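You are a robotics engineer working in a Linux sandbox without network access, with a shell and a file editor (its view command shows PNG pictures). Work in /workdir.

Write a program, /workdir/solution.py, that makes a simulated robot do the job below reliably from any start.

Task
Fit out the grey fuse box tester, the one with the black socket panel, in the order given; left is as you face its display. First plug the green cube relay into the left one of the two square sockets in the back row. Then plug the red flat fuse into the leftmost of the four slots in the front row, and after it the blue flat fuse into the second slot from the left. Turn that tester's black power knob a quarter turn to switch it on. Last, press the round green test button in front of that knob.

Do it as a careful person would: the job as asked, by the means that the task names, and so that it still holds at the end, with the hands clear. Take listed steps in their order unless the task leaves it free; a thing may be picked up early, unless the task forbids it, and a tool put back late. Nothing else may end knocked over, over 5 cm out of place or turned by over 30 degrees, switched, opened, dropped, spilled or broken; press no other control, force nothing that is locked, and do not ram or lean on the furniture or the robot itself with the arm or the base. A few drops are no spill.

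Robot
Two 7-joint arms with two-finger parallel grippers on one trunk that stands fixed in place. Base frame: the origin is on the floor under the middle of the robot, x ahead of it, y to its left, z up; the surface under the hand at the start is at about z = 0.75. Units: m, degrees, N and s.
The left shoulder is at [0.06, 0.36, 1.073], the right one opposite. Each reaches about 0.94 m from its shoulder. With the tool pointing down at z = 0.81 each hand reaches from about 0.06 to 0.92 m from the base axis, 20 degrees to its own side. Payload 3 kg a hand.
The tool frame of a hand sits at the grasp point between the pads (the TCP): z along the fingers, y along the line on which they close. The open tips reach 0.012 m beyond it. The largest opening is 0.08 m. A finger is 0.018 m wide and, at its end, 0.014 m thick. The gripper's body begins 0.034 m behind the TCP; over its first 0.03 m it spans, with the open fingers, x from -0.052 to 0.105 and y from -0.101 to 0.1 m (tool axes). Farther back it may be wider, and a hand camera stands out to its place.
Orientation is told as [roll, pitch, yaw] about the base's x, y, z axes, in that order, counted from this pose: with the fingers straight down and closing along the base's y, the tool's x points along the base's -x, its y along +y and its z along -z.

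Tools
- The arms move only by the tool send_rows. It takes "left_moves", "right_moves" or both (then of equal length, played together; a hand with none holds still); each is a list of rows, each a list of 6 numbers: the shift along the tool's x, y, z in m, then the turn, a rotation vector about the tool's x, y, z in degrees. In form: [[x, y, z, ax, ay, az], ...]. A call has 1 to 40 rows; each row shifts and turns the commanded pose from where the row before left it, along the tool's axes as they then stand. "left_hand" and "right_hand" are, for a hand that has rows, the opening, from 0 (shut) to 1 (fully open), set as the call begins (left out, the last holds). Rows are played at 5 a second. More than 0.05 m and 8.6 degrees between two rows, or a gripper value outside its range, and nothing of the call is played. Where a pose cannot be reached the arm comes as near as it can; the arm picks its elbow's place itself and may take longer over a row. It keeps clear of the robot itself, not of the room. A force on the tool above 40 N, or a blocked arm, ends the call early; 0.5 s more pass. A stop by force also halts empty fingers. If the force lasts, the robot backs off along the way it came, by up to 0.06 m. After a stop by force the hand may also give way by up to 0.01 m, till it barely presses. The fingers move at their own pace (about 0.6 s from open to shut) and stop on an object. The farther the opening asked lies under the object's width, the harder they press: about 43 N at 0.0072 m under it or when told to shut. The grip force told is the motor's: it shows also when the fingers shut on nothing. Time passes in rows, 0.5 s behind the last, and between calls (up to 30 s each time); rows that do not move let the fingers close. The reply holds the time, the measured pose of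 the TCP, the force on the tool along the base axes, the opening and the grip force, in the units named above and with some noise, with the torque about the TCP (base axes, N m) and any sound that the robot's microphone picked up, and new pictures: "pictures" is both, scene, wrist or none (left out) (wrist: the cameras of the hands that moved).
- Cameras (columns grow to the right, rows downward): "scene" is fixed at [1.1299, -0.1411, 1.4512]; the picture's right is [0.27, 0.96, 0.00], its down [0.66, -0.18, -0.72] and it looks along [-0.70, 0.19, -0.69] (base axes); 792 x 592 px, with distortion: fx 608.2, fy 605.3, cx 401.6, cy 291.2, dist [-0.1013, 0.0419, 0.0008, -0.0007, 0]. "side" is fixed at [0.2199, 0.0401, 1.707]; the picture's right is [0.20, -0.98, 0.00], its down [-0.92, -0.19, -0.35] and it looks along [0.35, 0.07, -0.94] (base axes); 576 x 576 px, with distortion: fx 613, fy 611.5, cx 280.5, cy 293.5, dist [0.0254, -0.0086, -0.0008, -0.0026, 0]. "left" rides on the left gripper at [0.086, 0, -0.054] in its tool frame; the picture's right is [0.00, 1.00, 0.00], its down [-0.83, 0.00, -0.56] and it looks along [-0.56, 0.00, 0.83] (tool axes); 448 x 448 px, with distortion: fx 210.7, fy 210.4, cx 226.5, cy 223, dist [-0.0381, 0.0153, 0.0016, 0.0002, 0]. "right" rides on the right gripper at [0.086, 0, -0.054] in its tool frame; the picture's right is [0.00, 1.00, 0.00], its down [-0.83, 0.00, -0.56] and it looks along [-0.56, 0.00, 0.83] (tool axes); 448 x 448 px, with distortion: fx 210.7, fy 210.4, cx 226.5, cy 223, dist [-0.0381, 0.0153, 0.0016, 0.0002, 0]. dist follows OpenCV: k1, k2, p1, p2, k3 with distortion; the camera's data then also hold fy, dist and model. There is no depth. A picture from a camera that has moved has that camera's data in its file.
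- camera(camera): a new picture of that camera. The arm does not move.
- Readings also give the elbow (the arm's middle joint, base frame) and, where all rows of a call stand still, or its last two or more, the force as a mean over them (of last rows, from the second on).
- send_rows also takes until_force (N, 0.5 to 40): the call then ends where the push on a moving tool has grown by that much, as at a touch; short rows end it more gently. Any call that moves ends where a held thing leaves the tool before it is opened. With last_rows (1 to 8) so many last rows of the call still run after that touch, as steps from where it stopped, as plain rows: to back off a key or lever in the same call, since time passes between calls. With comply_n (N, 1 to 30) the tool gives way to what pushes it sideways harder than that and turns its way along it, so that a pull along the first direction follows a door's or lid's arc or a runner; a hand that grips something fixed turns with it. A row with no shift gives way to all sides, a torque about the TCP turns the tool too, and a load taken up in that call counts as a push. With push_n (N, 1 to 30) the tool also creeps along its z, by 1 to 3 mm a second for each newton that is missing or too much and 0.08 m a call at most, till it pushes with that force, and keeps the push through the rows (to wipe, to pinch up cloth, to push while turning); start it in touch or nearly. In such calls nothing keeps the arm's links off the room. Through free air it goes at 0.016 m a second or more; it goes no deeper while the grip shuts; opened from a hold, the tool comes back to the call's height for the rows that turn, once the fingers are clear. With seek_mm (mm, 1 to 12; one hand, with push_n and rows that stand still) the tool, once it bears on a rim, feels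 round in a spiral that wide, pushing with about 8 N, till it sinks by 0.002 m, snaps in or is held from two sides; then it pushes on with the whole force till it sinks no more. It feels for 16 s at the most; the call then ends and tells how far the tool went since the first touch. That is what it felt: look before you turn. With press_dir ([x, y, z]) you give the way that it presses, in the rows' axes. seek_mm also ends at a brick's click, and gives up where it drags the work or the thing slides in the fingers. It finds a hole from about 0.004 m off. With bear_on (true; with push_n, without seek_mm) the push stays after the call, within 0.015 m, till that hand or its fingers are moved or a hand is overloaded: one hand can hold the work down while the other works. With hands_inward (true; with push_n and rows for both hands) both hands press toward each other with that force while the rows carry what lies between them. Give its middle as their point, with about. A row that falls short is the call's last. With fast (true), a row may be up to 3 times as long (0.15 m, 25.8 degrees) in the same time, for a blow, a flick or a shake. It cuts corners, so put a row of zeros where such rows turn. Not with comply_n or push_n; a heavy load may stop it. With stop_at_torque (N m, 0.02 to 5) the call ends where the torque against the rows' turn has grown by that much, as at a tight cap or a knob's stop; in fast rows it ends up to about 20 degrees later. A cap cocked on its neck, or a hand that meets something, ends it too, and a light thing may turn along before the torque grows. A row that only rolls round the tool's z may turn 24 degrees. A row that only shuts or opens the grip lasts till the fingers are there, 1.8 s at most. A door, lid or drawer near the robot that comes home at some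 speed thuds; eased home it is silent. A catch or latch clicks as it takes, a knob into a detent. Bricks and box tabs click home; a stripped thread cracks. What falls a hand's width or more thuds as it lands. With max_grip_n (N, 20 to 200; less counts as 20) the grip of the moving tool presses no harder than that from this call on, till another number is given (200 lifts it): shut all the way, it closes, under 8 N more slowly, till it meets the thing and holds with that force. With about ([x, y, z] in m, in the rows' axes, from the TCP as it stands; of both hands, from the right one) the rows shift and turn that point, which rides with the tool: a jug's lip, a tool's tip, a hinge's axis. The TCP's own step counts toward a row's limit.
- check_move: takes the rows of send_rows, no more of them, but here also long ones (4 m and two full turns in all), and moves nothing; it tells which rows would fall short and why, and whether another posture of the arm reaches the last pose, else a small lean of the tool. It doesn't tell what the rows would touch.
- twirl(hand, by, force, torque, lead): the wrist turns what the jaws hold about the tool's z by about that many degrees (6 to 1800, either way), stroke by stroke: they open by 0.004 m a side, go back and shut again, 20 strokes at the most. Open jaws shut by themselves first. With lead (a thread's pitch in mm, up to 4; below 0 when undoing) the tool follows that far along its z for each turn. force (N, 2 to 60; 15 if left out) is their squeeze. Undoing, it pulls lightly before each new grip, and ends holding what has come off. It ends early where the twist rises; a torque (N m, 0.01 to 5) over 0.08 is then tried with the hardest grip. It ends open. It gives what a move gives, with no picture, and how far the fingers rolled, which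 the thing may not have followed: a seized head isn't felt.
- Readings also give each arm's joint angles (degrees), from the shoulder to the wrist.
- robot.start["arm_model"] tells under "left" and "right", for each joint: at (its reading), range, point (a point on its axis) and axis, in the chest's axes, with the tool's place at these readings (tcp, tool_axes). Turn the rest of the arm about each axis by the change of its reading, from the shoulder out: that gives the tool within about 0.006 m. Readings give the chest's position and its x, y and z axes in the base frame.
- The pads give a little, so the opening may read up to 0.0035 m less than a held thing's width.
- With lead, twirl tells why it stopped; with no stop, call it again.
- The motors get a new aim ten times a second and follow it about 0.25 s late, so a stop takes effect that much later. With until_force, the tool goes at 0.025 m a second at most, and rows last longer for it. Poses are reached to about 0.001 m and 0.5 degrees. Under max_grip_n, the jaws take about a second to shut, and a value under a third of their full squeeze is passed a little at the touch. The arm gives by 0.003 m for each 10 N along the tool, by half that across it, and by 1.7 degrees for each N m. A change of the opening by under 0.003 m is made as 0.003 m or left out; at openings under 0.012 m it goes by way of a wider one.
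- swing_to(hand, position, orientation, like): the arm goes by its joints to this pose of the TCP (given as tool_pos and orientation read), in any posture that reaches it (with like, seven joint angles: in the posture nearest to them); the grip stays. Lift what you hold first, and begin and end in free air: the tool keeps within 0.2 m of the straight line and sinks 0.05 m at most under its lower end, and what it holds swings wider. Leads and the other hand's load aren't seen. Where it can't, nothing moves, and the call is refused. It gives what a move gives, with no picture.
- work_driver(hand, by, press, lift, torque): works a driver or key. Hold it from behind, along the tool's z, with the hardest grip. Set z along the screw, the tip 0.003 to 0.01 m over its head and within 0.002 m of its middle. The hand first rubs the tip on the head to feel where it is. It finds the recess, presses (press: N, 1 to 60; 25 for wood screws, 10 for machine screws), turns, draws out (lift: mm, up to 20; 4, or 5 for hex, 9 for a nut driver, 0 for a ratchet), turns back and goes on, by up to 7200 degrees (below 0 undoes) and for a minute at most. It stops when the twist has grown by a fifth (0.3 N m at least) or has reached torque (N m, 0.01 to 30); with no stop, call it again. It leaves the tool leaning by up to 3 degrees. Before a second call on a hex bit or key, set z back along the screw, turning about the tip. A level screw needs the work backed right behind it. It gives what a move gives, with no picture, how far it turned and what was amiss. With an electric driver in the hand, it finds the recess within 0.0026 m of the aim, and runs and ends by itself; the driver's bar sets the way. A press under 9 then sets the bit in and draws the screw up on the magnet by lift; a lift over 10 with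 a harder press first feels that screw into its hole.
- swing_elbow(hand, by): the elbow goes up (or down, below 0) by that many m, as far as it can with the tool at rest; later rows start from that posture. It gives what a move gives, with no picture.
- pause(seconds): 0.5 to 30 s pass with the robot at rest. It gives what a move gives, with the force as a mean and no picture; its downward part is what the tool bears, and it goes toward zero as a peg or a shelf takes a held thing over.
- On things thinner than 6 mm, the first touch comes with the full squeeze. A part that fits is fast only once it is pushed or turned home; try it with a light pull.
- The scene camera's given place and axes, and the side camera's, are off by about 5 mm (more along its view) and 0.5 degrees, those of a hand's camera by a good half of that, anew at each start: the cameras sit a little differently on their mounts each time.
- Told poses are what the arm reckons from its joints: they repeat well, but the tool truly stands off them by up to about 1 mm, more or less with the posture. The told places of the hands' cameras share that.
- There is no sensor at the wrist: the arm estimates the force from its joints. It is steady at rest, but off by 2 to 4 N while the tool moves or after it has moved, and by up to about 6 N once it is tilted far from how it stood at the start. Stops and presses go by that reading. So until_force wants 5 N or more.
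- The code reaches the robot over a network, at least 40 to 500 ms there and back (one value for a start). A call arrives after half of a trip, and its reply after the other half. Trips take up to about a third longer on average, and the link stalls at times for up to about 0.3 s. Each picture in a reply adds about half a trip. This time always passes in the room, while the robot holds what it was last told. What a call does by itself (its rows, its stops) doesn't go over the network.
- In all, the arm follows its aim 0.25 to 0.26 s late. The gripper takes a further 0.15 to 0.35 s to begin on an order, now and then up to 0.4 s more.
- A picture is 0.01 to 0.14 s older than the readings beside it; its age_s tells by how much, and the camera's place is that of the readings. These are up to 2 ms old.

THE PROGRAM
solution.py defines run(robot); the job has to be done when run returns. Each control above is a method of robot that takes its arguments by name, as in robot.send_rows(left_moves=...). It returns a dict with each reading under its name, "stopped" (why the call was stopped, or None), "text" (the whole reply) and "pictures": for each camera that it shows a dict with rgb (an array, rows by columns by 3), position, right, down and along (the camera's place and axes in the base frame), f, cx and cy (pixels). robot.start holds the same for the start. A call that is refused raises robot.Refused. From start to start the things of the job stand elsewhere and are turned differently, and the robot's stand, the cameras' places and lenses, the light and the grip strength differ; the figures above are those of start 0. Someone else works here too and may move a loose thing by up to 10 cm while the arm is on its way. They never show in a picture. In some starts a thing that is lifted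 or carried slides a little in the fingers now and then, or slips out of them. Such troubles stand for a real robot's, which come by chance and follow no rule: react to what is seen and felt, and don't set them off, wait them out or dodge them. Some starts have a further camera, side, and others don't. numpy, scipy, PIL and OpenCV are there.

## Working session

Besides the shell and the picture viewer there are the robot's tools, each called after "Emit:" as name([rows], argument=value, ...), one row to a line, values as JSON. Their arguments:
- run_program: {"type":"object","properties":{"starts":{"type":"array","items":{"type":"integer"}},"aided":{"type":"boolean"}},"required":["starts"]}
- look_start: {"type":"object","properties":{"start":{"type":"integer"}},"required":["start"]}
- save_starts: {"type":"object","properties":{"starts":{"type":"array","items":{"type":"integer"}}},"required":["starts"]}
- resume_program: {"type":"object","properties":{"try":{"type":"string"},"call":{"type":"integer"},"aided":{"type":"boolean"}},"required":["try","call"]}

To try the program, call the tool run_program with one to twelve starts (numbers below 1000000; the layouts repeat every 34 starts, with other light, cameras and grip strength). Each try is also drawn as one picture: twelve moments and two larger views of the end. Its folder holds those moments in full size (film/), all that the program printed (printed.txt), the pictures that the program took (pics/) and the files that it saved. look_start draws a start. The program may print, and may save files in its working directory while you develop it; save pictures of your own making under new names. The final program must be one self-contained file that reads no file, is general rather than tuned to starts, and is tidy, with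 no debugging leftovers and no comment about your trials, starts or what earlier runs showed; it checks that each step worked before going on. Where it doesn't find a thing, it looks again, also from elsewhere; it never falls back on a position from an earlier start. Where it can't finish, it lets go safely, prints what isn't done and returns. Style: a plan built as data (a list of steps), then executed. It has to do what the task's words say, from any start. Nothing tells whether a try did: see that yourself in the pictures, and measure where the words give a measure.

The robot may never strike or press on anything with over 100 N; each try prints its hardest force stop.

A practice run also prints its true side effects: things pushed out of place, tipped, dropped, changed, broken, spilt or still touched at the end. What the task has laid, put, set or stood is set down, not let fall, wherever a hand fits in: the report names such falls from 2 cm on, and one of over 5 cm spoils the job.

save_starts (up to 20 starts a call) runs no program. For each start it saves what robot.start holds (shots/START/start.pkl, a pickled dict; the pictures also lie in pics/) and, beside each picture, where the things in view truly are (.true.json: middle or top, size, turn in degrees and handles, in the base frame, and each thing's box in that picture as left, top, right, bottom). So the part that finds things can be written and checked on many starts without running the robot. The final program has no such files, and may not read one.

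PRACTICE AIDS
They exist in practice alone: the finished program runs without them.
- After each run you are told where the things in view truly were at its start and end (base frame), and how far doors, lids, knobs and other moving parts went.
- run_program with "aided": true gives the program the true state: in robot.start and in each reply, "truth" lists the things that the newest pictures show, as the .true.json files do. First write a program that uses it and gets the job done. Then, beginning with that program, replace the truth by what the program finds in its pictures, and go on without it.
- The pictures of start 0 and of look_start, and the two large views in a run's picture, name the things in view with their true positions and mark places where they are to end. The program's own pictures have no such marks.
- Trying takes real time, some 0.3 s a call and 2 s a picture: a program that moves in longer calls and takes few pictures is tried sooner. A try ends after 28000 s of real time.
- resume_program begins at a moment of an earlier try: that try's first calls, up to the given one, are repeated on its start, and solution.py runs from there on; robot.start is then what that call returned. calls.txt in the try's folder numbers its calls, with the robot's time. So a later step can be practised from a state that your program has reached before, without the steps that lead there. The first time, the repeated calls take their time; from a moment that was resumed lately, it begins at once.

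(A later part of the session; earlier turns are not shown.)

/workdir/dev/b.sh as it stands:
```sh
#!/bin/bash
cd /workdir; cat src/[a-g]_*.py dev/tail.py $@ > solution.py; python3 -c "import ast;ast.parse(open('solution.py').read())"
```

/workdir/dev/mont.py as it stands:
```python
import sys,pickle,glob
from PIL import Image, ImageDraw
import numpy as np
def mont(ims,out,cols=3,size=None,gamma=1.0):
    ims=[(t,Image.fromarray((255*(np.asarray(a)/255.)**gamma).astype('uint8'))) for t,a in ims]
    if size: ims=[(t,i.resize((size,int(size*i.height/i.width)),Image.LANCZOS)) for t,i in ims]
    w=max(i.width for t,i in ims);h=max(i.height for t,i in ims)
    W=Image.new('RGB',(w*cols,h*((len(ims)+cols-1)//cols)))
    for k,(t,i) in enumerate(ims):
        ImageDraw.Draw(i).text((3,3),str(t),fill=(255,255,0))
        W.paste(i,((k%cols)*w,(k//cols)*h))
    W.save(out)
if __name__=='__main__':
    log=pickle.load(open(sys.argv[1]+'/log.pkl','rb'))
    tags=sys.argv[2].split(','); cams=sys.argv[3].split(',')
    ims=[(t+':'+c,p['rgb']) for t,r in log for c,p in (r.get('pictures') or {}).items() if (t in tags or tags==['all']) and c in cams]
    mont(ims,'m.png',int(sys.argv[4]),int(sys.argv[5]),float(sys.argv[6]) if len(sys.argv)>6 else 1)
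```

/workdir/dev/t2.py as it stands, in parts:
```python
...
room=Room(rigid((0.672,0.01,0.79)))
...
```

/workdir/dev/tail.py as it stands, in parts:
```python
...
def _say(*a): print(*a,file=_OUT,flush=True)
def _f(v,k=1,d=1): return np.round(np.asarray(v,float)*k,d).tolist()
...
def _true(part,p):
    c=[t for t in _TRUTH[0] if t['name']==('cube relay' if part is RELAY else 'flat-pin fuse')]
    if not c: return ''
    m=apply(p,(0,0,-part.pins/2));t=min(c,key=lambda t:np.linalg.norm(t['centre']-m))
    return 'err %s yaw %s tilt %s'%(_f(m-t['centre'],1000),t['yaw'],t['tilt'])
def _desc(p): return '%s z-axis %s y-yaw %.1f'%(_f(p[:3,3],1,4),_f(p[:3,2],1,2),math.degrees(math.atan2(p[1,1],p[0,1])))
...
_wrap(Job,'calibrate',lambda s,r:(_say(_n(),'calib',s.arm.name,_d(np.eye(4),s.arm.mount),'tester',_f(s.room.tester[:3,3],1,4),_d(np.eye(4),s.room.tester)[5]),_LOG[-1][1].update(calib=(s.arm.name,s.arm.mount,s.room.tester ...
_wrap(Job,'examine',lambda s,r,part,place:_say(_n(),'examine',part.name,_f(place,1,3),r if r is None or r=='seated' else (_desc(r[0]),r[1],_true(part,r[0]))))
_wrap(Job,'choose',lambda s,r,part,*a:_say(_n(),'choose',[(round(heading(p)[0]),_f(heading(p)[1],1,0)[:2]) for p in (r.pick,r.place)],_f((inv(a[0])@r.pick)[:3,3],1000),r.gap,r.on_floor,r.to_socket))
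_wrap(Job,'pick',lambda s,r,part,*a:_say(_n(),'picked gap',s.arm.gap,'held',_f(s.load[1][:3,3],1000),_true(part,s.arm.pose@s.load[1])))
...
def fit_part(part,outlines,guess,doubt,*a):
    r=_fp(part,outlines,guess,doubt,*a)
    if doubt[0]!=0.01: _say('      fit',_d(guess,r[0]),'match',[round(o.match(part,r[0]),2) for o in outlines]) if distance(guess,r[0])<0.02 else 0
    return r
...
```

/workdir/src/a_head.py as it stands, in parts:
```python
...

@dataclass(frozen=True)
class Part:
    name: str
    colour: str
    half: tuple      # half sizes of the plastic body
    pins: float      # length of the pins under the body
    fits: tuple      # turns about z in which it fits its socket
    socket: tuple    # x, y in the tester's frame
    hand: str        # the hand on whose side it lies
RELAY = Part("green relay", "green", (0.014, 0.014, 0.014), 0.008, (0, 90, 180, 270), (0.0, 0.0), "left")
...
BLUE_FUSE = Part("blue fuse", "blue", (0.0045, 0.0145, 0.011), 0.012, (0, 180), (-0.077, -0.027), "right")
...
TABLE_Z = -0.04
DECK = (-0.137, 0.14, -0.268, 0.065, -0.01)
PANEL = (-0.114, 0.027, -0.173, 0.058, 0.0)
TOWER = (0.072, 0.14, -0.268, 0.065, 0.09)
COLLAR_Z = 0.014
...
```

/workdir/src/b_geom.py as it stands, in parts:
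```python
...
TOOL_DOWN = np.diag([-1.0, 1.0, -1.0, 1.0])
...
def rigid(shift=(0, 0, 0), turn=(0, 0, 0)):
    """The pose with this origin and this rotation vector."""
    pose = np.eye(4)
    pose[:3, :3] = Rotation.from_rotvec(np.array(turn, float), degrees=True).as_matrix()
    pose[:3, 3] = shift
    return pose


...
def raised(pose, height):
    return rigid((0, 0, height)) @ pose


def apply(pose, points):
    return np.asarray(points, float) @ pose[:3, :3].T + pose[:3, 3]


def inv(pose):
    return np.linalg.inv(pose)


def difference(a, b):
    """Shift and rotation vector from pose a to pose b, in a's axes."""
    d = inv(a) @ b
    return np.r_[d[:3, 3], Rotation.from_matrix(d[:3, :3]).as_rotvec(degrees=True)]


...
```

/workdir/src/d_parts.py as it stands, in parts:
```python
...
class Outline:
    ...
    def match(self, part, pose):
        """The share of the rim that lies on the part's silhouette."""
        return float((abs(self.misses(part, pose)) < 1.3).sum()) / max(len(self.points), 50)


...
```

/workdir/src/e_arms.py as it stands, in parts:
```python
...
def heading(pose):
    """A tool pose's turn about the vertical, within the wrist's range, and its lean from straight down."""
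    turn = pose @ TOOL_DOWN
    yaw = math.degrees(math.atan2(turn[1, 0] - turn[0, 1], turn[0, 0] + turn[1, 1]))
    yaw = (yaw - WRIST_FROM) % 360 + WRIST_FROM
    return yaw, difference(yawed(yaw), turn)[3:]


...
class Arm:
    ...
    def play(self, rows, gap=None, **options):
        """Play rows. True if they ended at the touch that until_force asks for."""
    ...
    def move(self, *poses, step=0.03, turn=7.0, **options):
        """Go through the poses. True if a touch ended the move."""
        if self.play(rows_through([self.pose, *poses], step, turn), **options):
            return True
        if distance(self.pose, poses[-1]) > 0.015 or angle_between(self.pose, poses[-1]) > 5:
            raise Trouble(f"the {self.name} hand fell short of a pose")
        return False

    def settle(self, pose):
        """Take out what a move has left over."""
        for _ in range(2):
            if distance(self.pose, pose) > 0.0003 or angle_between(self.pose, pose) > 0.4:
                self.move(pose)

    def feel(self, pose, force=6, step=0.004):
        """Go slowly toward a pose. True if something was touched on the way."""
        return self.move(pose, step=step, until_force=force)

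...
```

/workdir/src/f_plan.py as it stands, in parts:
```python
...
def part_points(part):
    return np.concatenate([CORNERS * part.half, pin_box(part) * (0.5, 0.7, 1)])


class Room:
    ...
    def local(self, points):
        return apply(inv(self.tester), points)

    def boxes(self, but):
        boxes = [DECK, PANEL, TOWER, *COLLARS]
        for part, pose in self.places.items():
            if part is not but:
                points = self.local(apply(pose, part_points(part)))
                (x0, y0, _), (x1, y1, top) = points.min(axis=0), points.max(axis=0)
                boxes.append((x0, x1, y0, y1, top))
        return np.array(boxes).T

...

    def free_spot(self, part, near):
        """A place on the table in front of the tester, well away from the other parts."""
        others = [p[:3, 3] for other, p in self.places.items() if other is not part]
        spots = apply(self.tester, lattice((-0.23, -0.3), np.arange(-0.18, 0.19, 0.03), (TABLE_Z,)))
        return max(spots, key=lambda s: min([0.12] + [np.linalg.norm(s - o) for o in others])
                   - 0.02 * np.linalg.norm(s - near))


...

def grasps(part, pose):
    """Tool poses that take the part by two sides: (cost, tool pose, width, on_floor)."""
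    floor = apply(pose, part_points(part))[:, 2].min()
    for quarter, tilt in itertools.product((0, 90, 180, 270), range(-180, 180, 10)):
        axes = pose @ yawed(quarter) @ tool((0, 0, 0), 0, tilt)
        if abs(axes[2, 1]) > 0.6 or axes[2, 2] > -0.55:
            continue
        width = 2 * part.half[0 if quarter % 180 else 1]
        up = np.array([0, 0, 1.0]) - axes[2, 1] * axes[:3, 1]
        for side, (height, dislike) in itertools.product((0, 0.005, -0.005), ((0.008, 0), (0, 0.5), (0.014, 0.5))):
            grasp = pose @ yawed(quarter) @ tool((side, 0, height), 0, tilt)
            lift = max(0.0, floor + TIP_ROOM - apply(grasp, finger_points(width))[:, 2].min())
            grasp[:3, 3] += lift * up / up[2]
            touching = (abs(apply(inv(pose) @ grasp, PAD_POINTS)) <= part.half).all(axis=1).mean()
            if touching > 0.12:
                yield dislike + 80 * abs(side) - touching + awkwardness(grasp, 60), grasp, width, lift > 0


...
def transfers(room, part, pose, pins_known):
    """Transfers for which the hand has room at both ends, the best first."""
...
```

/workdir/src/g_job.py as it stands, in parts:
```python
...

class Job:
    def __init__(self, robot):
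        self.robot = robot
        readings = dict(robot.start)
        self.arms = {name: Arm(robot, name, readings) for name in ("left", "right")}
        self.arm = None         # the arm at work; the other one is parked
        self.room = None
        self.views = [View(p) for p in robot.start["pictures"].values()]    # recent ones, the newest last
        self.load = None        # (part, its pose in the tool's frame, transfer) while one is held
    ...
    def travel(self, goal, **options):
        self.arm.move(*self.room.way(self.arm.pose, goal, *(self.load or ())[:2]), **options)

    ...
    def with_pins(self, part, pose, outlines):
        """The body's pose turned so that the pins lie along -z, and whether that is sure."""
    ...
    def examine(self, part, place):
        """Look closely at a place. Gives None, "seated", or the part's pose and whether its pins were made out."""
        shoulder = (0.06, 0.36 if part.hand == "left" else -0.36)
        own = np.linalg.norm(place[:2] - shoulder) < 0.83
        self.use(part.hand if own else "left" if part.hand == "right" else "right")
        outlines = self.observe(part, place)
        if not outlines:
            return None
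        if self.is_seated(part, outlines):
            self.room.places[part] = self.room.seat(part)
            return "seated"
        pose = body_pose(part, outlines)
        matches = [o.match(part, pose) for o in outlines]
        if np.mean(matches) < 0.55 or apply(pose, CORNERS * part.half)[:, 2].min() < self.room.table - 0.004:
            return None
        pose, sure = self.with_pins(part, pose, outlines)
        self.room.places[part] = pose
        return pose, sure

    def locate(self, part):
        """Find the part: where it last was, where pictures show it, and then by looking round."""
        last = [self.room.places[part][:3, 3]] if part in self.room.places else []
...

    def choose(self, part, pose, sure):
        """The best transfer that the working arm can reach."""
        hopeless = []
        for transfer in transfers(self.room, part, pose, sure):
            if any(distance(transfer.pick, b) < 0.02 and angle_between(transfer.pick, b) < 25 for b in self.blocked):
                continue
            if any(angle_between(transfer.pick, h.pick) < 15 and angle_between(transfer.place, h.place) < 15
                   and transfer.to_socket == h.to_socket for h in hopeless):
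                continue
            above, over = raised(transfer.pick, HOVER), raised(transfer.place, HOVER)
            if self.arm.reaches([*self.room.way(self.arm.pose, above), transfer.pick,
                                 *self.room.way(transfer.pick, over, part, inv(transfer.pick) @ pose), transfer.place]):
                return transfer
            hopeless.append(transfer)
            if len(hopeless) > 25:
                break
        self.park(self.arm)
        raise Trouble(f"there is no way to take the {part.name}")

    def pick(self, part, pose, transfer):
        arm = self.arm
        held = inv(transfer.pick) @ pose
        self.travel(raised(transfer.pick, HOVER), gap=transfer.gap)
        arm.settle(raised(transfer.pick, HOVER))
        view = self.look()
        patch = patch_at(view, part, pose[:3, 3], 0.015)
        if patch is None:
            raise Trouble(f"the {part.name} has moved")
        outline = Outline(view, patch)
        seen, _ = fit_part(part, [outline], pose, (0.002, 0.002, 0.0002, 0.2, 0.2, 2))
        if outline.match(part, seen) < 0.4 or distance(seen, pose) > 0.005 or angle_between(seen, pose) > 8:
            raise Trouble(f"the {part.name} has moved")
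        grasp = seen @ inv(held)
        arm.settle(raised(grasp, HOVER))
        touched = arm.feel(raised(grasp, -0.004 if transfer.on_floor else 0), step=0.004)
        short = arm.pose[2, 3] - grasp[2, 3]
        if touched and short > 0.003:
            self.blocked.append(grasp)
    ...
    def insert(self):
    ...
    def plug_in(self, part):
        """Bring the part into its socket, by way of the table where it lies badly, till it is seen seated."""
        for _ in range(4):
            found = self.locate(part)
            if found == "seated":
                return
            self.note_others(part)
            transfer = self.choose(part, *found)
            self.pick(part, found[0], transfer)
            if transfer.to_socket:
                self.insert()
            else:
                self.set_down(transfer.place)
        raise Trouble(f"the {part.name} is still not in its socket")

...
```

```bash
cd /workdir; python3 - <<'E'
import re
def sub(f,a,b):
    s=open(f).read(); assert s.count(a)==1,(f,a,s.count(a)); open(f,'w').write(s.replace(a,b))
sub('src/a_head.py','DECK = (-0.137, 0.14, -0.268, 0.065, -0.01)','DECK = (-0.141, 0.141, -0.271, 0.071, -0.01)')
sub('src/a_head.py','TOWER = (0.072, 0.14, -0.268, 0.065, 0.09)','TOWER = (0.07, 0.141, -0.271, 0.071, 0.09)')
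sub('src/a_head.py','PANEL = (-0.114, 0.027, -0.173, 0.058, 0.0)','PANEL = (-0.114, 0.028, -0.173, 0.06, 0.0)')
sub('src/f_plan.py','''        for side, (height, dislike) in itertools.product((0, 0.005, -0.005), ((0.008, 0), (0, 0.5), (0.014, 0.5))):
''','''        for side, (height, dislike) in itertools.product(SIDES if part is RELAY else (0,), HEIGHTS):
''')
sub('src/f_plan.py','''def grasps(part, pose):''','''SIDES = (0, 0.005, -0.005, 0.01, -0.01, 0.015, -0.015)                      # off the middle of a face
HEIGHTS = ((0.008, 0), (0, 0.5), (0.014, 0.5), (0.02, 1.5), (-0.014, 1.5))  # along the body, and their cost


def grasps(part, pose):''')
sub('src/f_plan.py','boxes.append((x0, x1, y0, y1, top))','boxes.append((x0 - 0.004, x1 + 0.004, y0 - 0.004, y1 + 0.004, top))')
sub('src/f_plan.py','''def grasps(part, pose):''','''def grasps(part, pose):''')
sub('src/g_job.py','''        pose, sure = self.with_pins(part, pose, outlines)
        self.room.places[part] = pose
        return pose, sure
''','''        pose, sure = self.with_pins(part, pose, outlines)
        if sure:
            pose = self.room.laid_on_table(part, pose)
        self.room.places[part] = pose
        return Found(pose, sure, outlines)
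''')
sub('src/f_plan.py','''    def free_spot(self''','''    def laid_on_table(self, part, pose):
        """The pose made level and brought to the table's height, if it is nearly so."""
        up = max(np.r_[pose[:3, :3].T, -pose[:3, :3].T], key=lambda axis: axis[2])
        if up[2] < 0.98:
            return pose
        level = rigid(pose[:3, 3], np.degrees(np.cross(up, (0, 0, 1)))) @ rigid(-pose[:3, 3]) @ pose
        return raised(level, self.table - apply(level, part_points(part))[:, 2].min())

    def free_spot(self''')
sub('src/g_job.py','''class Job:''','''@dataclass
class Found:
    pose: np.ndarray
    on_table: bool      # there it can be told which way the pins point
    outlines: list


class Job:''')
sub('src/g_job.py','def choose(self, part, pose, sure):','def choose(self, part, found):')
sub('src/g_job.py','transfers(self.room, part, pose, sure)','transfers(self.room, part, found.pose, found.on_table)')
sub('src/g_job.py','inv(transfer.pick) @ pose), transfer.place]','inv(transfer.pick) @ found.pose), transfer.place]')
sub('src/g_job.py','''    def pick(self, part, pose, transfer):
        arm = self.arm
''','''    def pick(self, part, found, transfer):
        arm, pose = self.arm, found.pose
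''')
sub('src/g_job.py','fit_part(part, [outline], pose, (0.002, 0.002, 0.0002, 0.2, 0.2, 2))','fit_part(part, found.outlines + [outline] * 2, pose, (0.002, 0.002, 0.0001, 0.1, 0.1, 2))')
sub('src/g_job.py','self.choose(part, *found)','self.choose(part, found)')
sub('src/g_job.py','self.pick(part, found[0], transfer)','self.pick(part, found, transfer)')
sub('dev/tail.py','(_desc(r[0]),r[1],_true(part,r[0]))','(_desc(r.pose),bool(r.on_table),_true(part,r.pose))')
sub('dev/tail.py','inv(a[0])@r.pick','inv(a[0].pose)@r.pick')
E
cat > dev/ed.py <<'E'
def sub(f,a,b):
    f=[g for g in __import__('glob').glob('/workdir/src/'+f+'_*.py')][0] if len(f)==1 else f
    s=open(f).read(); assert s.count(a)==1,(f,a,s.count(a)); open(f,'w').write(s.replace(a,b))
E
python3 dev/t2.py | head -11 | cut -c1-170; dev/b.sh
```

```text
green relay ([(-54, [0.0, 0.0]), (0, [0.0, 0.0])], array([15.,  0.,  8.]), 0.044, False, True, array([0.657, 0.01 , 0.82 ])) 1.0
green relay ([(-76, [0.0, 0.0]), (0, [0.0, 0.0])], array([ 0., -0.,  8.]), 0.044, False, True, array([0.672, 0.01 , 0.82 ])) 1.2
green relay ([(-24, [0.0, 0.0]), (0, [0.0, 0.0])], array([  0., -15.,   8.]), 0.044, False, True, array([0.657, 0.01 , 0.82 ])) 1.2
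green relay ([(45, [0.0, 0.0]), (0, [0.0, 0.0])], array([-0.,  0.,  8.]), 0.044, False, True, array([0.672, 0.01 , 0.82 ])) 1.7
green relay ([(-45, [-0.0, -10.0]), (0, [-0.0, -10.0])], array([ 0., 15., 20.]), 0.036000000000000004, False, True, array([0.657, 0.01 , 0.832])) 0.9
green relay ([(-45, [0.0, -20.0]), (0, [-0.0, -20.0])], array([ 0., 10.,  8.]), 0.044, False, True, array([0.662, 0.01 , 0.82 ])) 1.0
green relay ([(0, [0.0, 50.0]), (0, [0.0, -40.0])], array([-10.,   0.,   8.]), 0.044, False, True, array([0.662, 0.01 , 0.82 ])) 0.6
green relay ([(90, [0.0, 50.0]), (0, [0.0, -40.0])], array([-1.4,  0. , 14. ]), 0.044, np.True_, True, array([0.671, 0.01 , 0.826])) 0.6
green relay ([(180, [0.0, 50.0]), (0, [0.0, -40.0])], array([-1.4,  0. , 14. ]), 0.044, np.True_, True, array([0.671, 0.01 , 0.826])) 0.7
green relay ([(90, [0.0, 0.0]), (0, [0.0, -0.0])], array([0., 0., 8.]), 0.044, False, False, array([0.434, 0.1  , 0.764])) 0.7
green relay ([(90, [-0.0, 50.0]), (0, [-0.0, -40.0])], array([ 0. , 15. , -1.4]), 0.044, np.True_, False, array([0.441, 0.1  , 0.779])) 1.2
```

Emit:
run_program(starts=[10], aided=true)

```text
start 10: the program ran to its end; ended at 228 s after 170 calls; force stops 0; side effects: none; picture: runs/014_start10/film.png
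truly, at the start (base frame, m): cube relay middle [0.61, 0.101, 0.768], turned 126.0 degrees; fuse box tester horn relay socket top [0.672, 0.01, 0.79], turned -90.0 degrees; flat-pin fuse middle [0.4, -0.017, 0.754], turned 180.0 degrees; fuse box tester ten-amp slot top [0.595, 0.038, 0.79], turned -90.0 degrees; flat-pin fuse middle [0.4, -0.137, 0.754], turned 180.0 degrees; fuse box tester fifteen-amp slot top [0.595, -0.017, 0.79], turned -90.0 degrees; fuse box tester power switch middle [0.69, -0.215, 0.793], turned to 0.0 degrees (shut 0.0, open 90.0); fuse box tester test button middle [0.595, -0.215, 0.786], slid to -0.0 (shut 0.0, open 0.005); fuse box tester ten-amp contact middle [0.595, 0.038, 0.791], slid to -0.0 (shut 0.0, open 0.002); fuse box tester fifteen-amp contact middle [0.595, -0.017, 0.791], slid to -0.0 (shut 0.0, open 0.002); fuse box tester thirty-amp contact middle [0.595, -0.127, 0.791], slid to -0.0 (shut 0.0, open 0.002); fuse box tester twenty-amp contact middle [0.595, -0.072, 0.791], slid to -0.0 (shut 0.0, open 0.002); flat-pin fuse middle [0.655, -0.336, 0.754], turned -74.0 degrees; flat-pin fuse middle [0.654, -0.398, 0.754], turned -104.0 degrees; wire bundle middle [0.57, -0.48, 0.758], turned 179.0 degrees; flat-pin fuse middle [0.705, -0.352, 0.754], turned -106.0 degrees
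truly, at the end (base frame, m): cube relay middle [0.672, 0.01, 0.808], turned 180.0 degrees; fuse box tester horn relay socket top [0.672, 0.01, 0.79], turned -90.0 degrees; flat-pin fuse middle [0.597, 0.039, 0.807], turned -90.0 degrees; fuse box tester ten-amp slot top [0.595, 0.038, 0.79], turned -90.0 degrees; flat-pin fuse middle [0.593, -0.017, 0.807], turned -90.0 degrees; fuse box tester fifteen-amp slot top [0.595, -0.017, 0.79], turned -90.0 degrees; fuse box tester power switch middle [0.69, -0.215, 0.793], turned to 90.0 degrees (shut 0.0, open 90.0); fuse box tester test button middle [0.595, -0.215, 0.786], slid to -0.0 (shut 0.0, open 0.005); continuity tester test button middle [0.595, 0.485, 0.791], slid to -0.0 (shut 0.0, open 0.005); continuity tester probe clamp middle [0.652, 0.665, 0.885], turned to 80.0 degrees (shut 0.0, open 80.0); wire bundle middle [0.57, -0.48, 0.758], turned 179.0 degrees; wire bundle middle [0.57, -0.53, 0.758], turned -179.0 degrees; wire bundle middle [0.57, -0.58, 0.758], turned -179.0 degrees; taping machine winding ring middle [0.46, -0.751, 0.834], turned to -0.0 degrees (shut 0.0, open 360.0); continuity tester power switch middle [0.69, 0.485, 0.798], turned to 0.0 degrees (shut 0.0, open 90.0); taping machine carriage middle [0.516, -0.751, 0.825], slid to 0.0 (shut 0.0, open 0.098)
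truly, parts that move: fuse box tester power switch turns from 0 (shut) to 90 (open) degrees: 0 at the start, 0 to 90 on the way, 90 at the end; fuse box tester test button slides from 0 (shut) to 5 (open) mm: -0 at the start, -0 to 3.7 on the way, -0 at the end; fuse box tester ten-amp contact slides from 0 (shut) to 2 (open) mm: -0 at the start, -0 to 2 on the way, 2 at the end; fuse box tester fifteen-amp contact slides from 0 (shut) to 2 (open) mm: -0 at the start, -0 to 2 on the way, 2 at the end; fuse box tester thirty-amp contact slides from 0 (shut) to 2 (open) mm: -0 at the start, -0 to -0 on the way, -0 at the end; fuse box tester twenty-amp contact slides from 0 (shut) to 2 (open) mm: -0 at the start, -0 to -0 on the way, -0 at the end; taping machine winding ring turns from 0 (shut) to 360 (open) degrees: -0 at the start, -0 to -0 on the way, -0 at the end; taping machine carriage slides from 0 (shut) to 98 (open) mm: 0 at the start, 0 to 0 on the way, 0 at the end
```

```bash
cd /workdir; cat $(ls -d runs/*|tail -1)/out.txt | cut -c1-200 | head -80
```

```text
>> done: find the tester
#18 calib left [-2.1, -4.7, -3.4, -0.2, 0.5, -0.3] tester [0.6705, 0.0095, 0.7901] 0.2
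#26 examine green relay [0.613, 0.102, 0.765] ('[0.6088, 0.1002, 0.7721] z-axis [-0.0, -0.0, 1.0] y-yaw 126.4', True, 'err [-1.2, -0.8, 0.1] yaw 126.0 tilt 0')
#27 choose [(-54, [0.0, 0.0]), (0, [0.0, -0.0])] [0.0, 15.0, 8.0] 0.044 False True
      fit [0.3, -0.1, -0.1, 0.0, 0.0, 0.1] match [0.86, 0.79, 0.89, 0.89]
#35 picked gap 0.0281 held [-15.1, 0.0, 7.5] err [-0.9, -0.6, -0.1] yaw 126.0 tilt 0
      fit [-0.5, 0.1, 0.9, 5.2, 0.2, 0.0] match [0.68]
#36 load seen-held [-0.5, 0.1, 0.9, 5.2, 0.2, 0.0] belief err [-0.9, -0.6, -0.1] yaw 126.0 tilt 0
      fit [0.3, -0.8, 0.6, 3.8, -0.0, 0.1] match [0.9]
#40 load seen-held [0.3, -0.8, 0.6, 3.8, -0.0, 0.1] belief err [-1.3, -1.1, -0.5] yaw -180.0 tilt 0
#40 tester_in [0.3, -0.2, 0.1, 0.0, 0.0, 0.0]
   #43 t52 l [0.6566, 0.0096, 0.8195] [0.5, 1.5, 0.2] 0.0281 stopped in row 12 (left hand): touch 
#43 let go: vs seat [1.2, 0.0, -0.0] err [-1.3, -0.4, 0.0] yaw 180.0 tilt 0
      fit [0.3, -0.0, -2.0, 0.4, 6.2, -0.4] match [0.93, 0.84]
#53 examine green relay [0.672, 0.01, 0.812] seated
>> done: plug in the green relay
#71 calib right [2.6, -0.2, 5.8, 0.2, 0.1, 0.2] tester [0.672, 0.0101, 0.7904] -0.1
#79 examine red fuse [0.399, -0.026, 0.755] ('[0.4, -0.0231, 0.7549] z-axis [0.0, -1.0, -0.0] y-yaw 0.1', True, 'err [-0.0, -0.1, 0.9] yaw 180.0 tilt 90')
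#80 choose [(-90, [-0.0, 50.0]), (0, [-0.0, -40.0])] [-10.9, 0.0, 8.0] 0.045 True True
      fit [-0.0, -0.3, -0.5, -0.2, -0.0, 0.0] match [0.76, 0.89, 1.0, 1.0]
   #87 t106 r [0.4002, -0.0313, 0.7648] [2.4, -0.5, 2.8] 0.0449 stopped in row 13 (right hand): touch 
#89 picked gap 0.0281 held [-3.3, 0.0, 13.9] err [-0.2, 0.4, -0.3] yaw -180.0 tilt 90
      fit [0.4, -0.1, 0.2, 0.1, 1.3, -0.0] match [0.82]
#90 load seen-held [0.4, -0.1, 0.2, 0.1, 1.3, -0.0] belief err [-0.2, 0.4, -0.3] yaw -180.0 tilt 90
      fit [1.3, 0.1, 0.8, -0.1, 1.2, -0.3] match [0.9]
#94 load seen-held [1.3, 0.1, 0.8, -0.1, 1.2, -0.3] belief err [0.1, 0.4, -0.4] yaw -90.0 tilt 1
#94 tester_in [0.2, 0.0, 0.0, 0.0, 0.0, -0.0]
   #97 t122 r [0.5843, 0.039, 0.8211] [2.0, -0.4, -0.3] 0.0281 stopped in row 12 (right hand): touch 
#97 let go: vs seat [0.6, 0.8, -0.8] err [-0.3, 0.0, -0.4] yaw -90.0 tilt 0
      fit [1.5, 0.8, -0.3, -0.6, 10.0, -0.6] match [0.96, 0.97]
#107 examine red fuse [0.596, 0.039, 0.813] seated
>> done: plug in the red fuse
      fit [-2.3, -3.6, -7.4, 4.2, -0.6, -0.5] match [0.0, 0.0]
#115 examine blue fuse [0.395, -0.139, 0.755] ('[0.4003, -0.143, 0.7549] z-axis [-0.01, -1.0, -0.0] y-yaw -0.7', True, 'err [0.4, -0.0, 0.9] yaw 180.0 tilt 90')
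#116 choose [(-91, [-0.0, 50.0]), (0, [-0.0, -40.0])] [-10.9, 0.0, 8.0] 0.045 True True
      fit [0.1, -0.7, -0.1, -0.7, 0.0, 0.0] match [0.76, 0.74, 1.0, 1.0]
   #123 t158 r [0.3997, -0.1508, 0.7647] [1.1, -0.9, 1.4] 0.0449 stopped in row 13 (right hand): touch 
#125 picked gap 0.0281 held [-3.5, 0.0, 13.4] err [0.4, 0.1, -0.4] yaw 180.0 tilt 90
      fit [1.9, -0.6, -0.2, 0.3, 1.1, -0.0] match [0.93]
#126 load seen-held [1.9, -0.6, -0.2, 0.3, 1.1, -0.0] belief err [0.4, 0.1, -0.4] yaw 180.0 tilt 90
      fit [-2.3, 0.3, 0.0, 0.5, 0.2, 0.1] match [0.73]
#130 load seen-held [-2.3, 0.3, 0.0, 0.5, 0.2, 0.1] belief err [-0.4, 0.2, 0.1] yaw -90.0 tilt 0
#130 tester_in [-0.1, -0.1, 0.1, 0.0, 0.0, -0.0]
   #133 t174 r [0.5837, -0.0168, 0.8209] [1.1, 0.4, -0.4] 0.0281 stopped in row 12 (right hand): touch 
#133 let go: vs seat [-0.0, -0.1, -0.5] err [-0.0, 0.1, -0.1] yaw -90.0 tilt 0
      fit [-4.0, 0.6, 0.2, -0.2, -11.9, -0.2] match [1.0, 0.94]
#143 examine blue fuse [0.595, -0.017, 0.813] seated
>> done: plug in the blue fuse
   #154 t208 r [0.6725, -0.1963, 0.8085] [-2.6, -5.4, 0.0] 0.025  ['heard: click']
>> done: turn the power knob
   #163 t220 r [0.5945, -0.2151, 0.7994] [-0.5, -0.3, 3.9] 0.0 stopped in row 17 (right hand): touch ['heard: click']
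>> done: press the test button
```

```bash
cd /workdir; cat > dev/v.py <<'E'
"""python3 dev/v.py RUN i,j,k [crop l,t,r,b] [cols size]"""
import sys,glob,pickle
sys.path.insert(0,'dev')
from mont import mont
run=sorted(glob.glob('runs/'+sys.argv[1]+'*'))[-1]
log=pickle.load(open(run+'/log.pkl','rb'))
ims=[]
for i in map(int,sys.argv[2].split(',')):
    while not log[i][2].get('pictures'): i-=1
    p=list(log[i][2]['pictures'].values())[0]['rgb']
    if len(sys.argv)>3 and sys.argv[3]!='-':
        l,t,r,b=map(int,sys.argv[3].split(','));p=p[t:b,l:r]
    ims.append((i,p))
mont(ims,'m.png',int(sys.argv[4]) if len(sys.argv)>4 else 3,int(sys.argv[5]) if len(sys.argv)>5 else 448,0.8)
E
python3 dev/v.py 014 36,40,90,94,126,130 140,190,310,360 3 480
```

```text
(no output)
```

View /workdir/m.png

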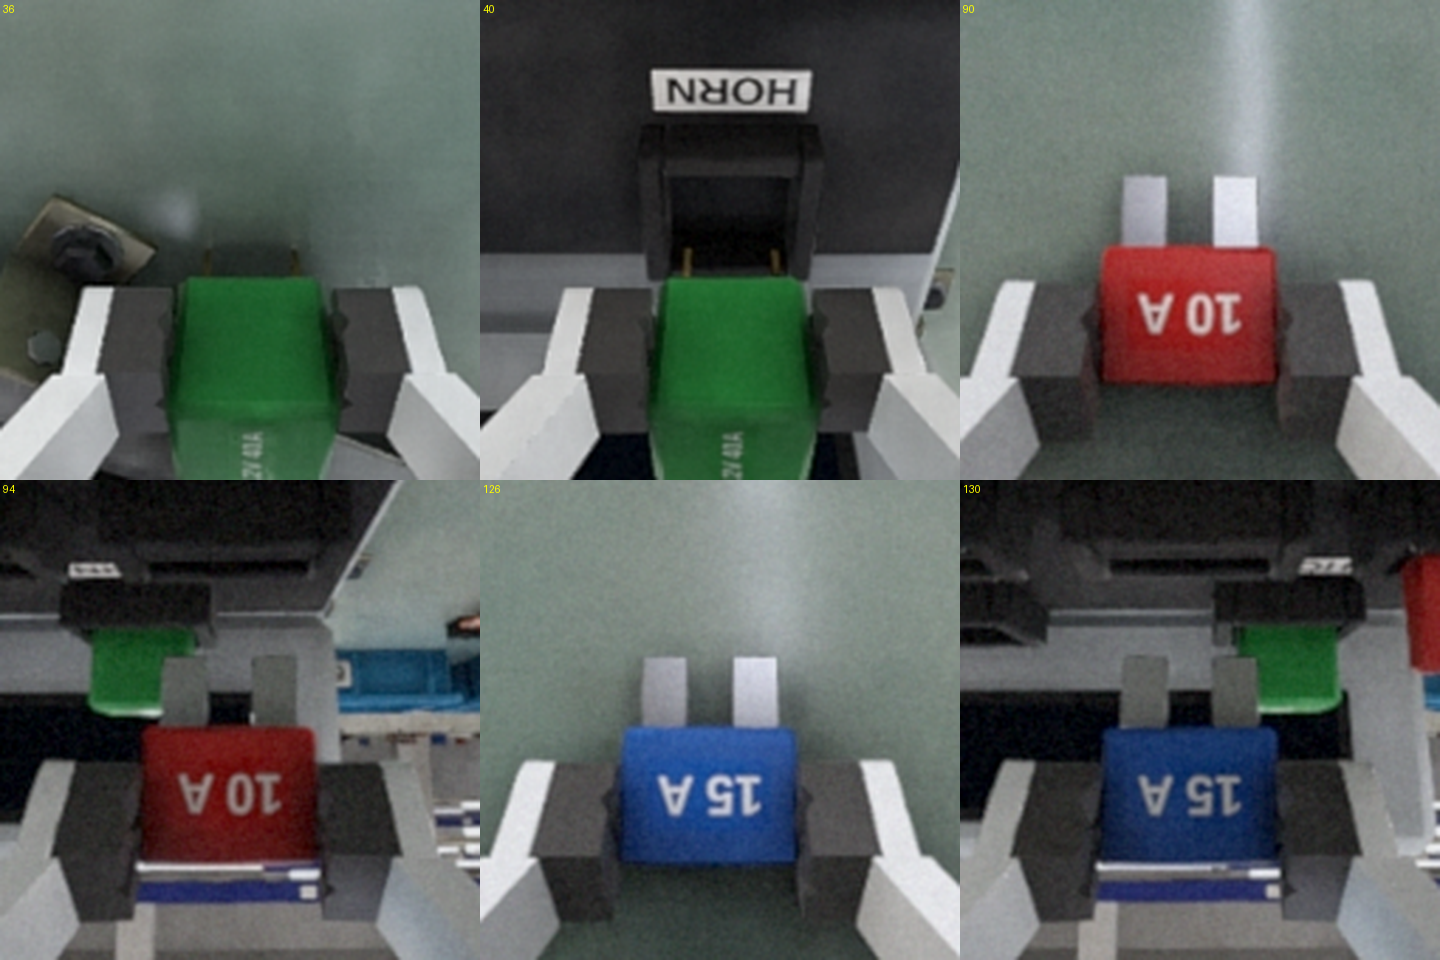

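```bash
cd /workdir; python3 - <<'E'
import sys;sys.path.insert(0,'dev')
from ed import sub
sub('g','side=0.014), force=12','side=0.017), force=10')
sub('g','''        for force in (10, 15, 15):
            arm.feel(raised(touch, -0.02), force=force, step=0.001)
            pressed = touch[2, 3] - arm.pose[2, 3] > 0.004
            if pressed:
                break
''','''        arm.feel(raised(touch, -0.008), step=0.001)
        for force in (18, 30):
            arm.play([[0.0] * 6] * 4, push_n=force)
            pressed = touch[2, 3] - arm.pose[2, 3] > 0.004
            if pressed:
                break
''')
sub('g','''        off = abs(difference(seat, pose))
        return min(o.match(shown, pose) for o in outlines) > 0.5 and (off < (0.006, 0.004, 0.002, 10, 18, 10)).all()
''','''        off = abs(difference(seat, pose) - (0, 0, -0.001, 0, 0, 0))
        return min(o.match(shown, pose) for o in outlines) > 0.5 and (off < (0.006, 0.004, 0.003, 10, 18, 10)).all()
''')
E
cat > dev/x_probe.py <<'E'
_ins=Job.insert
def _probe(s):
    arm,(part,held,transfer)=s.arm,s.load
    if part is BLUE_FUSE: return _ins(s)
    seat=inv(s.room.tester)@transfer.place@held
    seat=rigid(s.room.local(s.room.seat(part)[:3,3]),(0,0,90*round(heading(seat@TOOL_DOWN)[0]/90)))
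    s.travel(raised(transfer.place,0.03))
    for dx,dy in ((2,0),(3,0),(4.5,0),(-2,0),(-3,0),(-4.5,0),(0,2),(0,3),(0,4.5),(0,-2),(0,-3),(0,0)):
        target=s.room.tester@rigid((dx/1000,dy/1000,0))@seat@inv(held)
        arm.move(raised(target,0.019));arm.settle(raised(target,0.019))
        arm.feel(raised(target,-0.004),step=0.002)
        _say('PROBE',part.name,dx,dy,_f(arm.pose[:3,3]-target[:3,3],1000),_true(part,arm.pose@held))
        arm.move(raised(target,0.019))
    _ins(s)
Job.insert=_probe
E
dev/b.sh dev/x_probe.py
```

```text
(no output)
```

Emit:
run_program(starts=[3], aided=true)

```text
start 3: the program ran to its end; ended at 1119 s after 805 calls; force stops 0; side effects: none; picture: runs/015_start3/film.png
truly, at the start (base frame, m): cube relay middle [0.52, 0.214, 0.768], turned -69.0 degrees; fuse box tester horn relay socket top [0.722, 0.06, 0.79], turned -90.0 degrees; flat-pin fuse middle [0.45, 0.033, 0.754], turned 180.0 degrees; fuse box tester ten-amp slot top [0.645, 0.088, 0.79], turned -90.0 degrees; flat-pin fuse middle [0.45, -0.087, 0.754], turned 180.0 degrees; fuse box tester fifteen-amp slot top [0.645, 0.033, 0.79], turned -90.0 degrees; fuse box tester power switch middle [0.74, -0.165, 0.793], turned to 0.0 degrees (shut 0.0, open 90.0); fuse box tester test button middle [0.645, -0.165, 0.786], slid to -0.0 (shut 0.0, open 0.005); wire bundle middle [0.62, -0.43, 0.758], turned 179.0 degrees; flat-pin fuse middle [0.704, -0.348, 0.754], turned -104.0 degrees; flat-pin fuse middle [0.705, -0.286, 0.754], turned -74.0 degrees; wire bundle middle [0.62, -0.48, 0.758], turned -179.0 degrees; flat-pin fuse middle [0.754, -0.338, 0.754], turned -76.0 degrees; flat-pin fuse middle [0.755, -0.302, 0.754], turned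 -106.0 degrees; wire bundle middle [0.62, -0.53, 0.758], turned -179.0 degrees
truly, at the end (base frame, m): cube relay middle [0.722, 0.059, 0.808], turned 90.0 degrees; fuse box tester horn relay socket top [0.722, 0.06, 0.79], turned -90.0 degrees; flat-pin fuse middle [0.492, 0.098, 0.754], turned 0.0 degrees; fuse box tester ten-amp slot top [0.645, 0.088, 0.79], turned -90.0 degrees; flat-pin fuse middle [0.45, -0.087, 0.754], turned 180.0 degrees; fuse box tester fifteen-amp slot top [0.645, 0.033, 0.79], turned -90.0 degrees; fuse box tester power switch middle [0.74, -0.165, 0.793], turned to 0.0 degrees (shut 0.0, open 90.0); fuse box tester test button middle [0.645, -0.165, 0.786], slid to -0.0 (shut 0.0, open 0.005); taping machine winding ring middle [0.51, -0.701, 0.834], turned to -0.0 degrees (shut 0.0, open 360.0); taping machine hood middle [0.511, -0.751, 0.873], turned to -0.0 degrees (shut 0.0, open 85.0); continuity tester test button middle [0.645, 0.535, 0.791], slid to -0.0 (shut 0.0, open 0.005); taping machine carriage middle [0.566, -0.701, 0.825], slid to 0.0 (shut 0.0, open 0.098); wire bundle middle [0.62, -0.48, 0.758], turned -179.0 degrees; wire bundle middle [0.62, -0.43, 0.758], turned 179.0 degrees; wire bundle middle [0.62, -0.53, 0.758], turned -179.0 degrees; continuity tester probe clamp middle [0.702, 0.715, 0.885], turned to 80.0 degrees (shut 0.0, open 80.0)
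truly, parts that move: fuse box tester power switch turns from 0 (shut) to 90 (open) degrees: 0 at the start, 0 to 0 on the way, 0 at the end; fuse box tester test button slides from 0 (shut) to 5 (open) mm: -0 at the start, -0 to -0 on the way, -0 at the end; taping machine winding ring turns from 0 (shut) to 360 (open) degrees: -0 at the start, -0 to -0 on the way, -0 at the end; taping machine hood turns from 0 (shut) to 85 (open) degrees: -0 at the start, -0 to -0 on the way, -0 at the end; taping machine carriage slides from 0 (shut) to 98 (open) mm: 0 at the start, 0 to 0 on the way, 0 at the end; fuse box tester fifteen-amp contact slides from 0 (shut) to 2 (open) mm: -0 at the start, -0 to -0 on the way, -0 at the end; fuse box tester twenty-amp contact slides from 0 (shut) to 2 (open) mm: -0 at the start, -0 to -0 on the way, -0 at the end; fuse box tester ten-amp contact slides from 0 (shut) to 2 (open) mm: -0 at the start, -0 to 2 on the way, -0 at the end
```

```bash
cd /workdir; grep -E 'PROBE|>>|calib|load|let go|heard' $(ls -d runs/*|tail -1)/out.txt | cut -c1-170 | head -70
```

```text
>> done: find the tester
#18 calib left [0.1, 0.7, -1.6, -0.5, 0.1, 0.2] tester [0.7225, 0.0592, 0.7901] -0.3
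>> plug in the green relay: the left hand was stopped: stopped in row 9 (left hand): the held thing left the tool; the commanded pose is now the measured one
>> plug in the green relay: the left hand was stopped: stopped in row 4 (left hand): the held thing left the tool; the commanded pose is now the measured one
>> plug in the green relay: the left hand was stopped: stopped in row 5 (left hand): the held thing left the tool; the commanded pose is now the measured one
#78 let go: vs seat [-139.3, 133.7, -20.0] err [-0.5, -35.0, 24.1] yaw -172.0 tilt 180
#100 let go: vs seat [-229.5, 181.3, -47.7] err [0.0, -0.5, 0.4] yaw 90.0 tilt 90
PROBE green relay 2 0 [-0.4, -0.6, 6.5] err [0.0, -0.4, 0.6] yaw 90.0 tilt 0
PROBE green relay 3 0 [0.6, -0.2, 6.5] err [0.1, -0.0, 0.6] yaw 90.0 tilt 0
PROBE green relay 4.5 0 [-0.6, -0.7, 6.3] err [-0.6, -0.5, 0.4] yaw 90.0 tilt 0
PROBE green relay -2 0 [0.7, 0.1, 0.3] err [0.2, 0.3, 0.4] yaw 90.0 tilt 0
PROBE green relay -3 0 [-0.3, 0.2, 6.3] err [0.2, 0.4, 0.4] yaw 90.0 tilt 0
PROBE green relay -4.5 0 [0.4, -0.2, 6.3] err [-0.6, -0.0, 0.4] yaw 90.0 tilt 0
PROBE green relay 0 2 [-0.1, -0.5, 0.5] err [-0.4, -0.2, 0.6] yaw 90.0 tilt 0
PROBE green relay 0 3 [-0.1, 0.1, 6.3] err [-0.4, 0.3, 0.4] yaw 90.0 tilt 0
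PROBE green relay 0 4.5 [0.9, 0.3, 6.3] err [-0.4, -0.0, 0.4] yaw 90.0 tilt 0
PROBE green relay 0 -2 [0.6, 0.4, 6.1] err [0.2, -0.4, 0.2] yaw 90.0 tilt 0
PROBE green relay 0 -3 [0.3, 0.6, 6.5] err [-0.1, -0.2, 0.6] yaw 90.0 tilt 0
PROBE green relay 0 0 [0.7, 0.3, 0.3] err [0.1, -0.6, 0.4] yaw 90.0 tilt 1
#180 load seen-held [0.3, 0.0, 0.6, 0.0, -2.0, 0.0] belief err [0.2, 0.4, 0.6] yaw 89.0 tilt 0
#184 load seen-held [-0.3, 0.7, -0.1, 0.0, 1.1, 0.0] belief err [-0.8, -0.4, 0.2] yaw 90.0 tilt 1
#187 let go: vs seat [-0.2, 0.1, 0.3] err [0.3, 0.3, 0.4] yaw 90.0 tilt 1
>> done: plug in the green relay
#215 calib right [1.5, 0.8, 1.1, -0.0, -0.0, 0.1] tester [0.7223, 0.0589, 0.7905] -0.3
>> plug in the red fuse: the right hand was stopped: stopped in row 30 (right hand): the held thing left the tool; the commanded pose is now the measured one
PROBE red fuse 2 0 [-0.4, 0.4, 14.0] err [-1.0, -0.3, 3.5] yaw 90.0 tilt 1
PROBE red fuse 3 0 [0.3, 0.0, 14.0] err [-0.3, 0.3, 3.5] yaw 90.0 tilt 1
PROBE red fuse 4.5 0 [-0.0, -0.1, 14.2] err [-1.1, 0.2, 3.7] yaw 90.0 tilt 1
PROBE red fuse -2 0 [0.6, -0.0, 2.9] err [-1.0, 0.3, 3.4] yaw 90.0 tilt 1
PROBE red fuse -3 0 [0.2, 0.4, 14.0] err [-0.4, 0.6, 3.5] yaw 90.0 tilt 1
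PROBE red fuse -4.5 0 [-0.1, 0.1, 14.0] err [-1.1, 0.3, 3.6] yaw 90.0 tilt 1
PROBE red fuse 0 2 [0.3, -0.1, 2.9] err [-0.3, 0.2, 3.4] yaw 90.0 tilt 1
PROBE red fuse 0 3 [-0.0, 0.1, 4.4] err [-0.5, 0.3, 3.0] yaw 89.0 tilt 1
PROBE red fuse 0 4.5 [0.6, 0.3, 13.9] err [-0.9, -0.0, 3.4] yaw 90.0 tilt 1
PROBE red fuse 0 -2 [0.4, 0.2, 4.4] err [-0.3, 0.5, 2.8] yaw 90.0 tilt 2
PROBE red fuse 0 -3 [0.3, 0.4, 15.9] err [-0.4, -0.3, 5.4] yaw 90.0 tilt 2
PROBE red fuse 0 0 [-0.3, 0.2, 4.7] err [-0.8, 0.6, 5.3] yaw 90.0 tilt 2
#312 load seen-held [1.2, -0.7, -4.1, -0.5, -5.5, 0.0] belief err [-0.2, -0.2, 5.9] yaw 90.0 tilt 3
#316 load seen-held [0.2, -0.8, -3.8, -0.6, -1.0, 0.0] belief err [-0.7, -0.1, 5.5] yaw 90.0 tilt 2
#321 load seen-held [-0.4, -0.3, -3.7, -0.8, 0.3, -0.0] belief err [-0.5, -0.3, 4.6] yaw 90.0 tilt 2
#326 load seen-held [-0.4, 0.3, -4.1, -0.8, -2.1, -0.0] belief err [0.3, -0.9, 5.1] yaw 90.0 tilt 2
#331 load seen-held [-0.9, -0.6, -3.4, -0.7, -0.6, -0.0] belief err [0.2, -0.7, 5.0] yaw 90.0 tilt 2
#336 load seen-held [-0.9, -0.6, -3.6, -0.6, -6.8, 0.0] belief err [0.1, 0.0, 4.7] yaw 90.0 tilt 2
#341 load seen-held [-1.0, -0.6, -3.6, -0.7, -1.5, 0.0] belief err [-0.4, 0.5, 5.2] yaw 90.0 tilt 2
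#345 load seen-held [-0.2, -0.5, -4.0, -0.6, 0.1, -0.0] belief err [-0.1, 0.1, 5.1] yaw 90.0 tilt 2
#350 load seen-held [-0.6, -0.5, -3.6, -0.8, -0.3, -0.0] belief err [-0.7, -0.7, 4.6] yaw 90.0 tilt 2
#355 load seen-held [-0.3, -0.7, -3.5, -0.6, -1.6, 0.0] belief err [-0.4, 0.2, 5.4] yaw 90.0 tilt 2
#360 load seen-held [-0.2, -0.1, -3.5, -0.6, -1.0, -0.0] belief err [0.2, -0.6, 4.7] yaw 90.0 tilt 2
#365 load seen-held [-0.5, -0.7, -3.7, -0.7, -1.9, -0.1] belief err [-0.7, -0.3, 5.1] yaw 90.0 tilt 2
#370 load seen-held [-0.1, -0.6, -3.4, -0.4, -2.3, -0.0] belief err [-0.5, -0.3, 4.3] yaw 90.0 tilt 2
#375 load seen-held [0.5, -0.7, -3.6, -0.4, -4.7, -0.0] belief err [-0.8, 0.4, 4.5] yaw 90.0 tilt 2
>> plug in the red fuse: the red fuse doesn't go into its socket
#382 let go: vs seat [-126.2, -11.1, -58.2] err [-3.2, -4.0, 0.3] yaw -37.0 tilt 91
PROBE red fuse 2 0 [0.1, -0.1, 18.2] err [-4.4, 0.2, 4.8] yaw 90.0 tilt 4
PROBE red fuse 3 0 [0.3, -0.3, 18.0] err [-4.2, -0.1, 4.6] yaw 90.0 tilt 4
PROBE red fuse 4.5 0 [-0.3, 0.0, 18.0] err [-4.3, 0.2, 4.5] yaw 90.0 tilt 4
PROBE red fuse -2 0 [0.4, 0.4, 14.9] err [-4.1, -0.4, 4.5] yaw 90.0 tilt 4
PROBE red fuse -3 0 [0.8, -0.1, 14.8] err [-3.7, 0.1, 4.4] yaw 90.0 tilt 4
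PROBE red fuse -4.5 0 [0.7, -0.0, 4.0] err [-3.4, 0.2, 4.5] yaw 90.0 tilt 3
PROBE red fuse 0 2 [0.5, 0.3, 17.6] err [-4.1, -0.5, 4.1] yaw 90.0 tilt 3
PROBE red fuse 0 3 [-0.2, 0.3, 14.8] err [-3.8, 0.5, 4.3] yaw 90.0 tilt 3
PROBE red fuse 0 4.5 [0.2, -0.4, 14.7] err [-3.3, -0.7, 4.3] yaw 90.0 tilt 3
PROBE red fuse 0 -2 [-0.5, -0.2, 14.7] err [-4.0, 0.1, 4.3] yaw 90.0 tilt 3
PROBE red fuse 0 -3 [-0.1, 0.4, 14.7] err [-3.8, -0.4, 4.2] yaw 90.0 tilt 3
PROBE red fuse 0 0 [0.6, 0.2, 17.7] err [-3.9, 0.5, 4.3] yaw 90.0 tilt 3
#463 load seen-held [4.1, -0.5, -3.2, -0.3, -5.7, -0.1] belief err [-3.6, -0.0, 4.5] yaw 90.0 tilt 3
#467 load seen-held [2.8, -0.7, -2.9, -0.4, -5.7, -0.1] belief err [-3.6, 0.0, 3.5] yaw 90.0 tilt 3
#472 load seen-held [1.5, 0.0, -3.2, -0.2, -3.0, -0.1] belief err [-3.4, -0.2, 4.8] yaw 90.0 tilt 3
#477 load seen-held [2.1, -0.6, -2.9, -0.4, -5.8, -0.1] belief err [-3.6, -0.2, 4.2] yaw 90.0 tilt 3
#482 load seen-held [3.4, -0.5, -3.2, -0.3, -5.6, -0.0] belief err [-3.9, -0.5, 3.5] yaw 90.0 tilt 3
```

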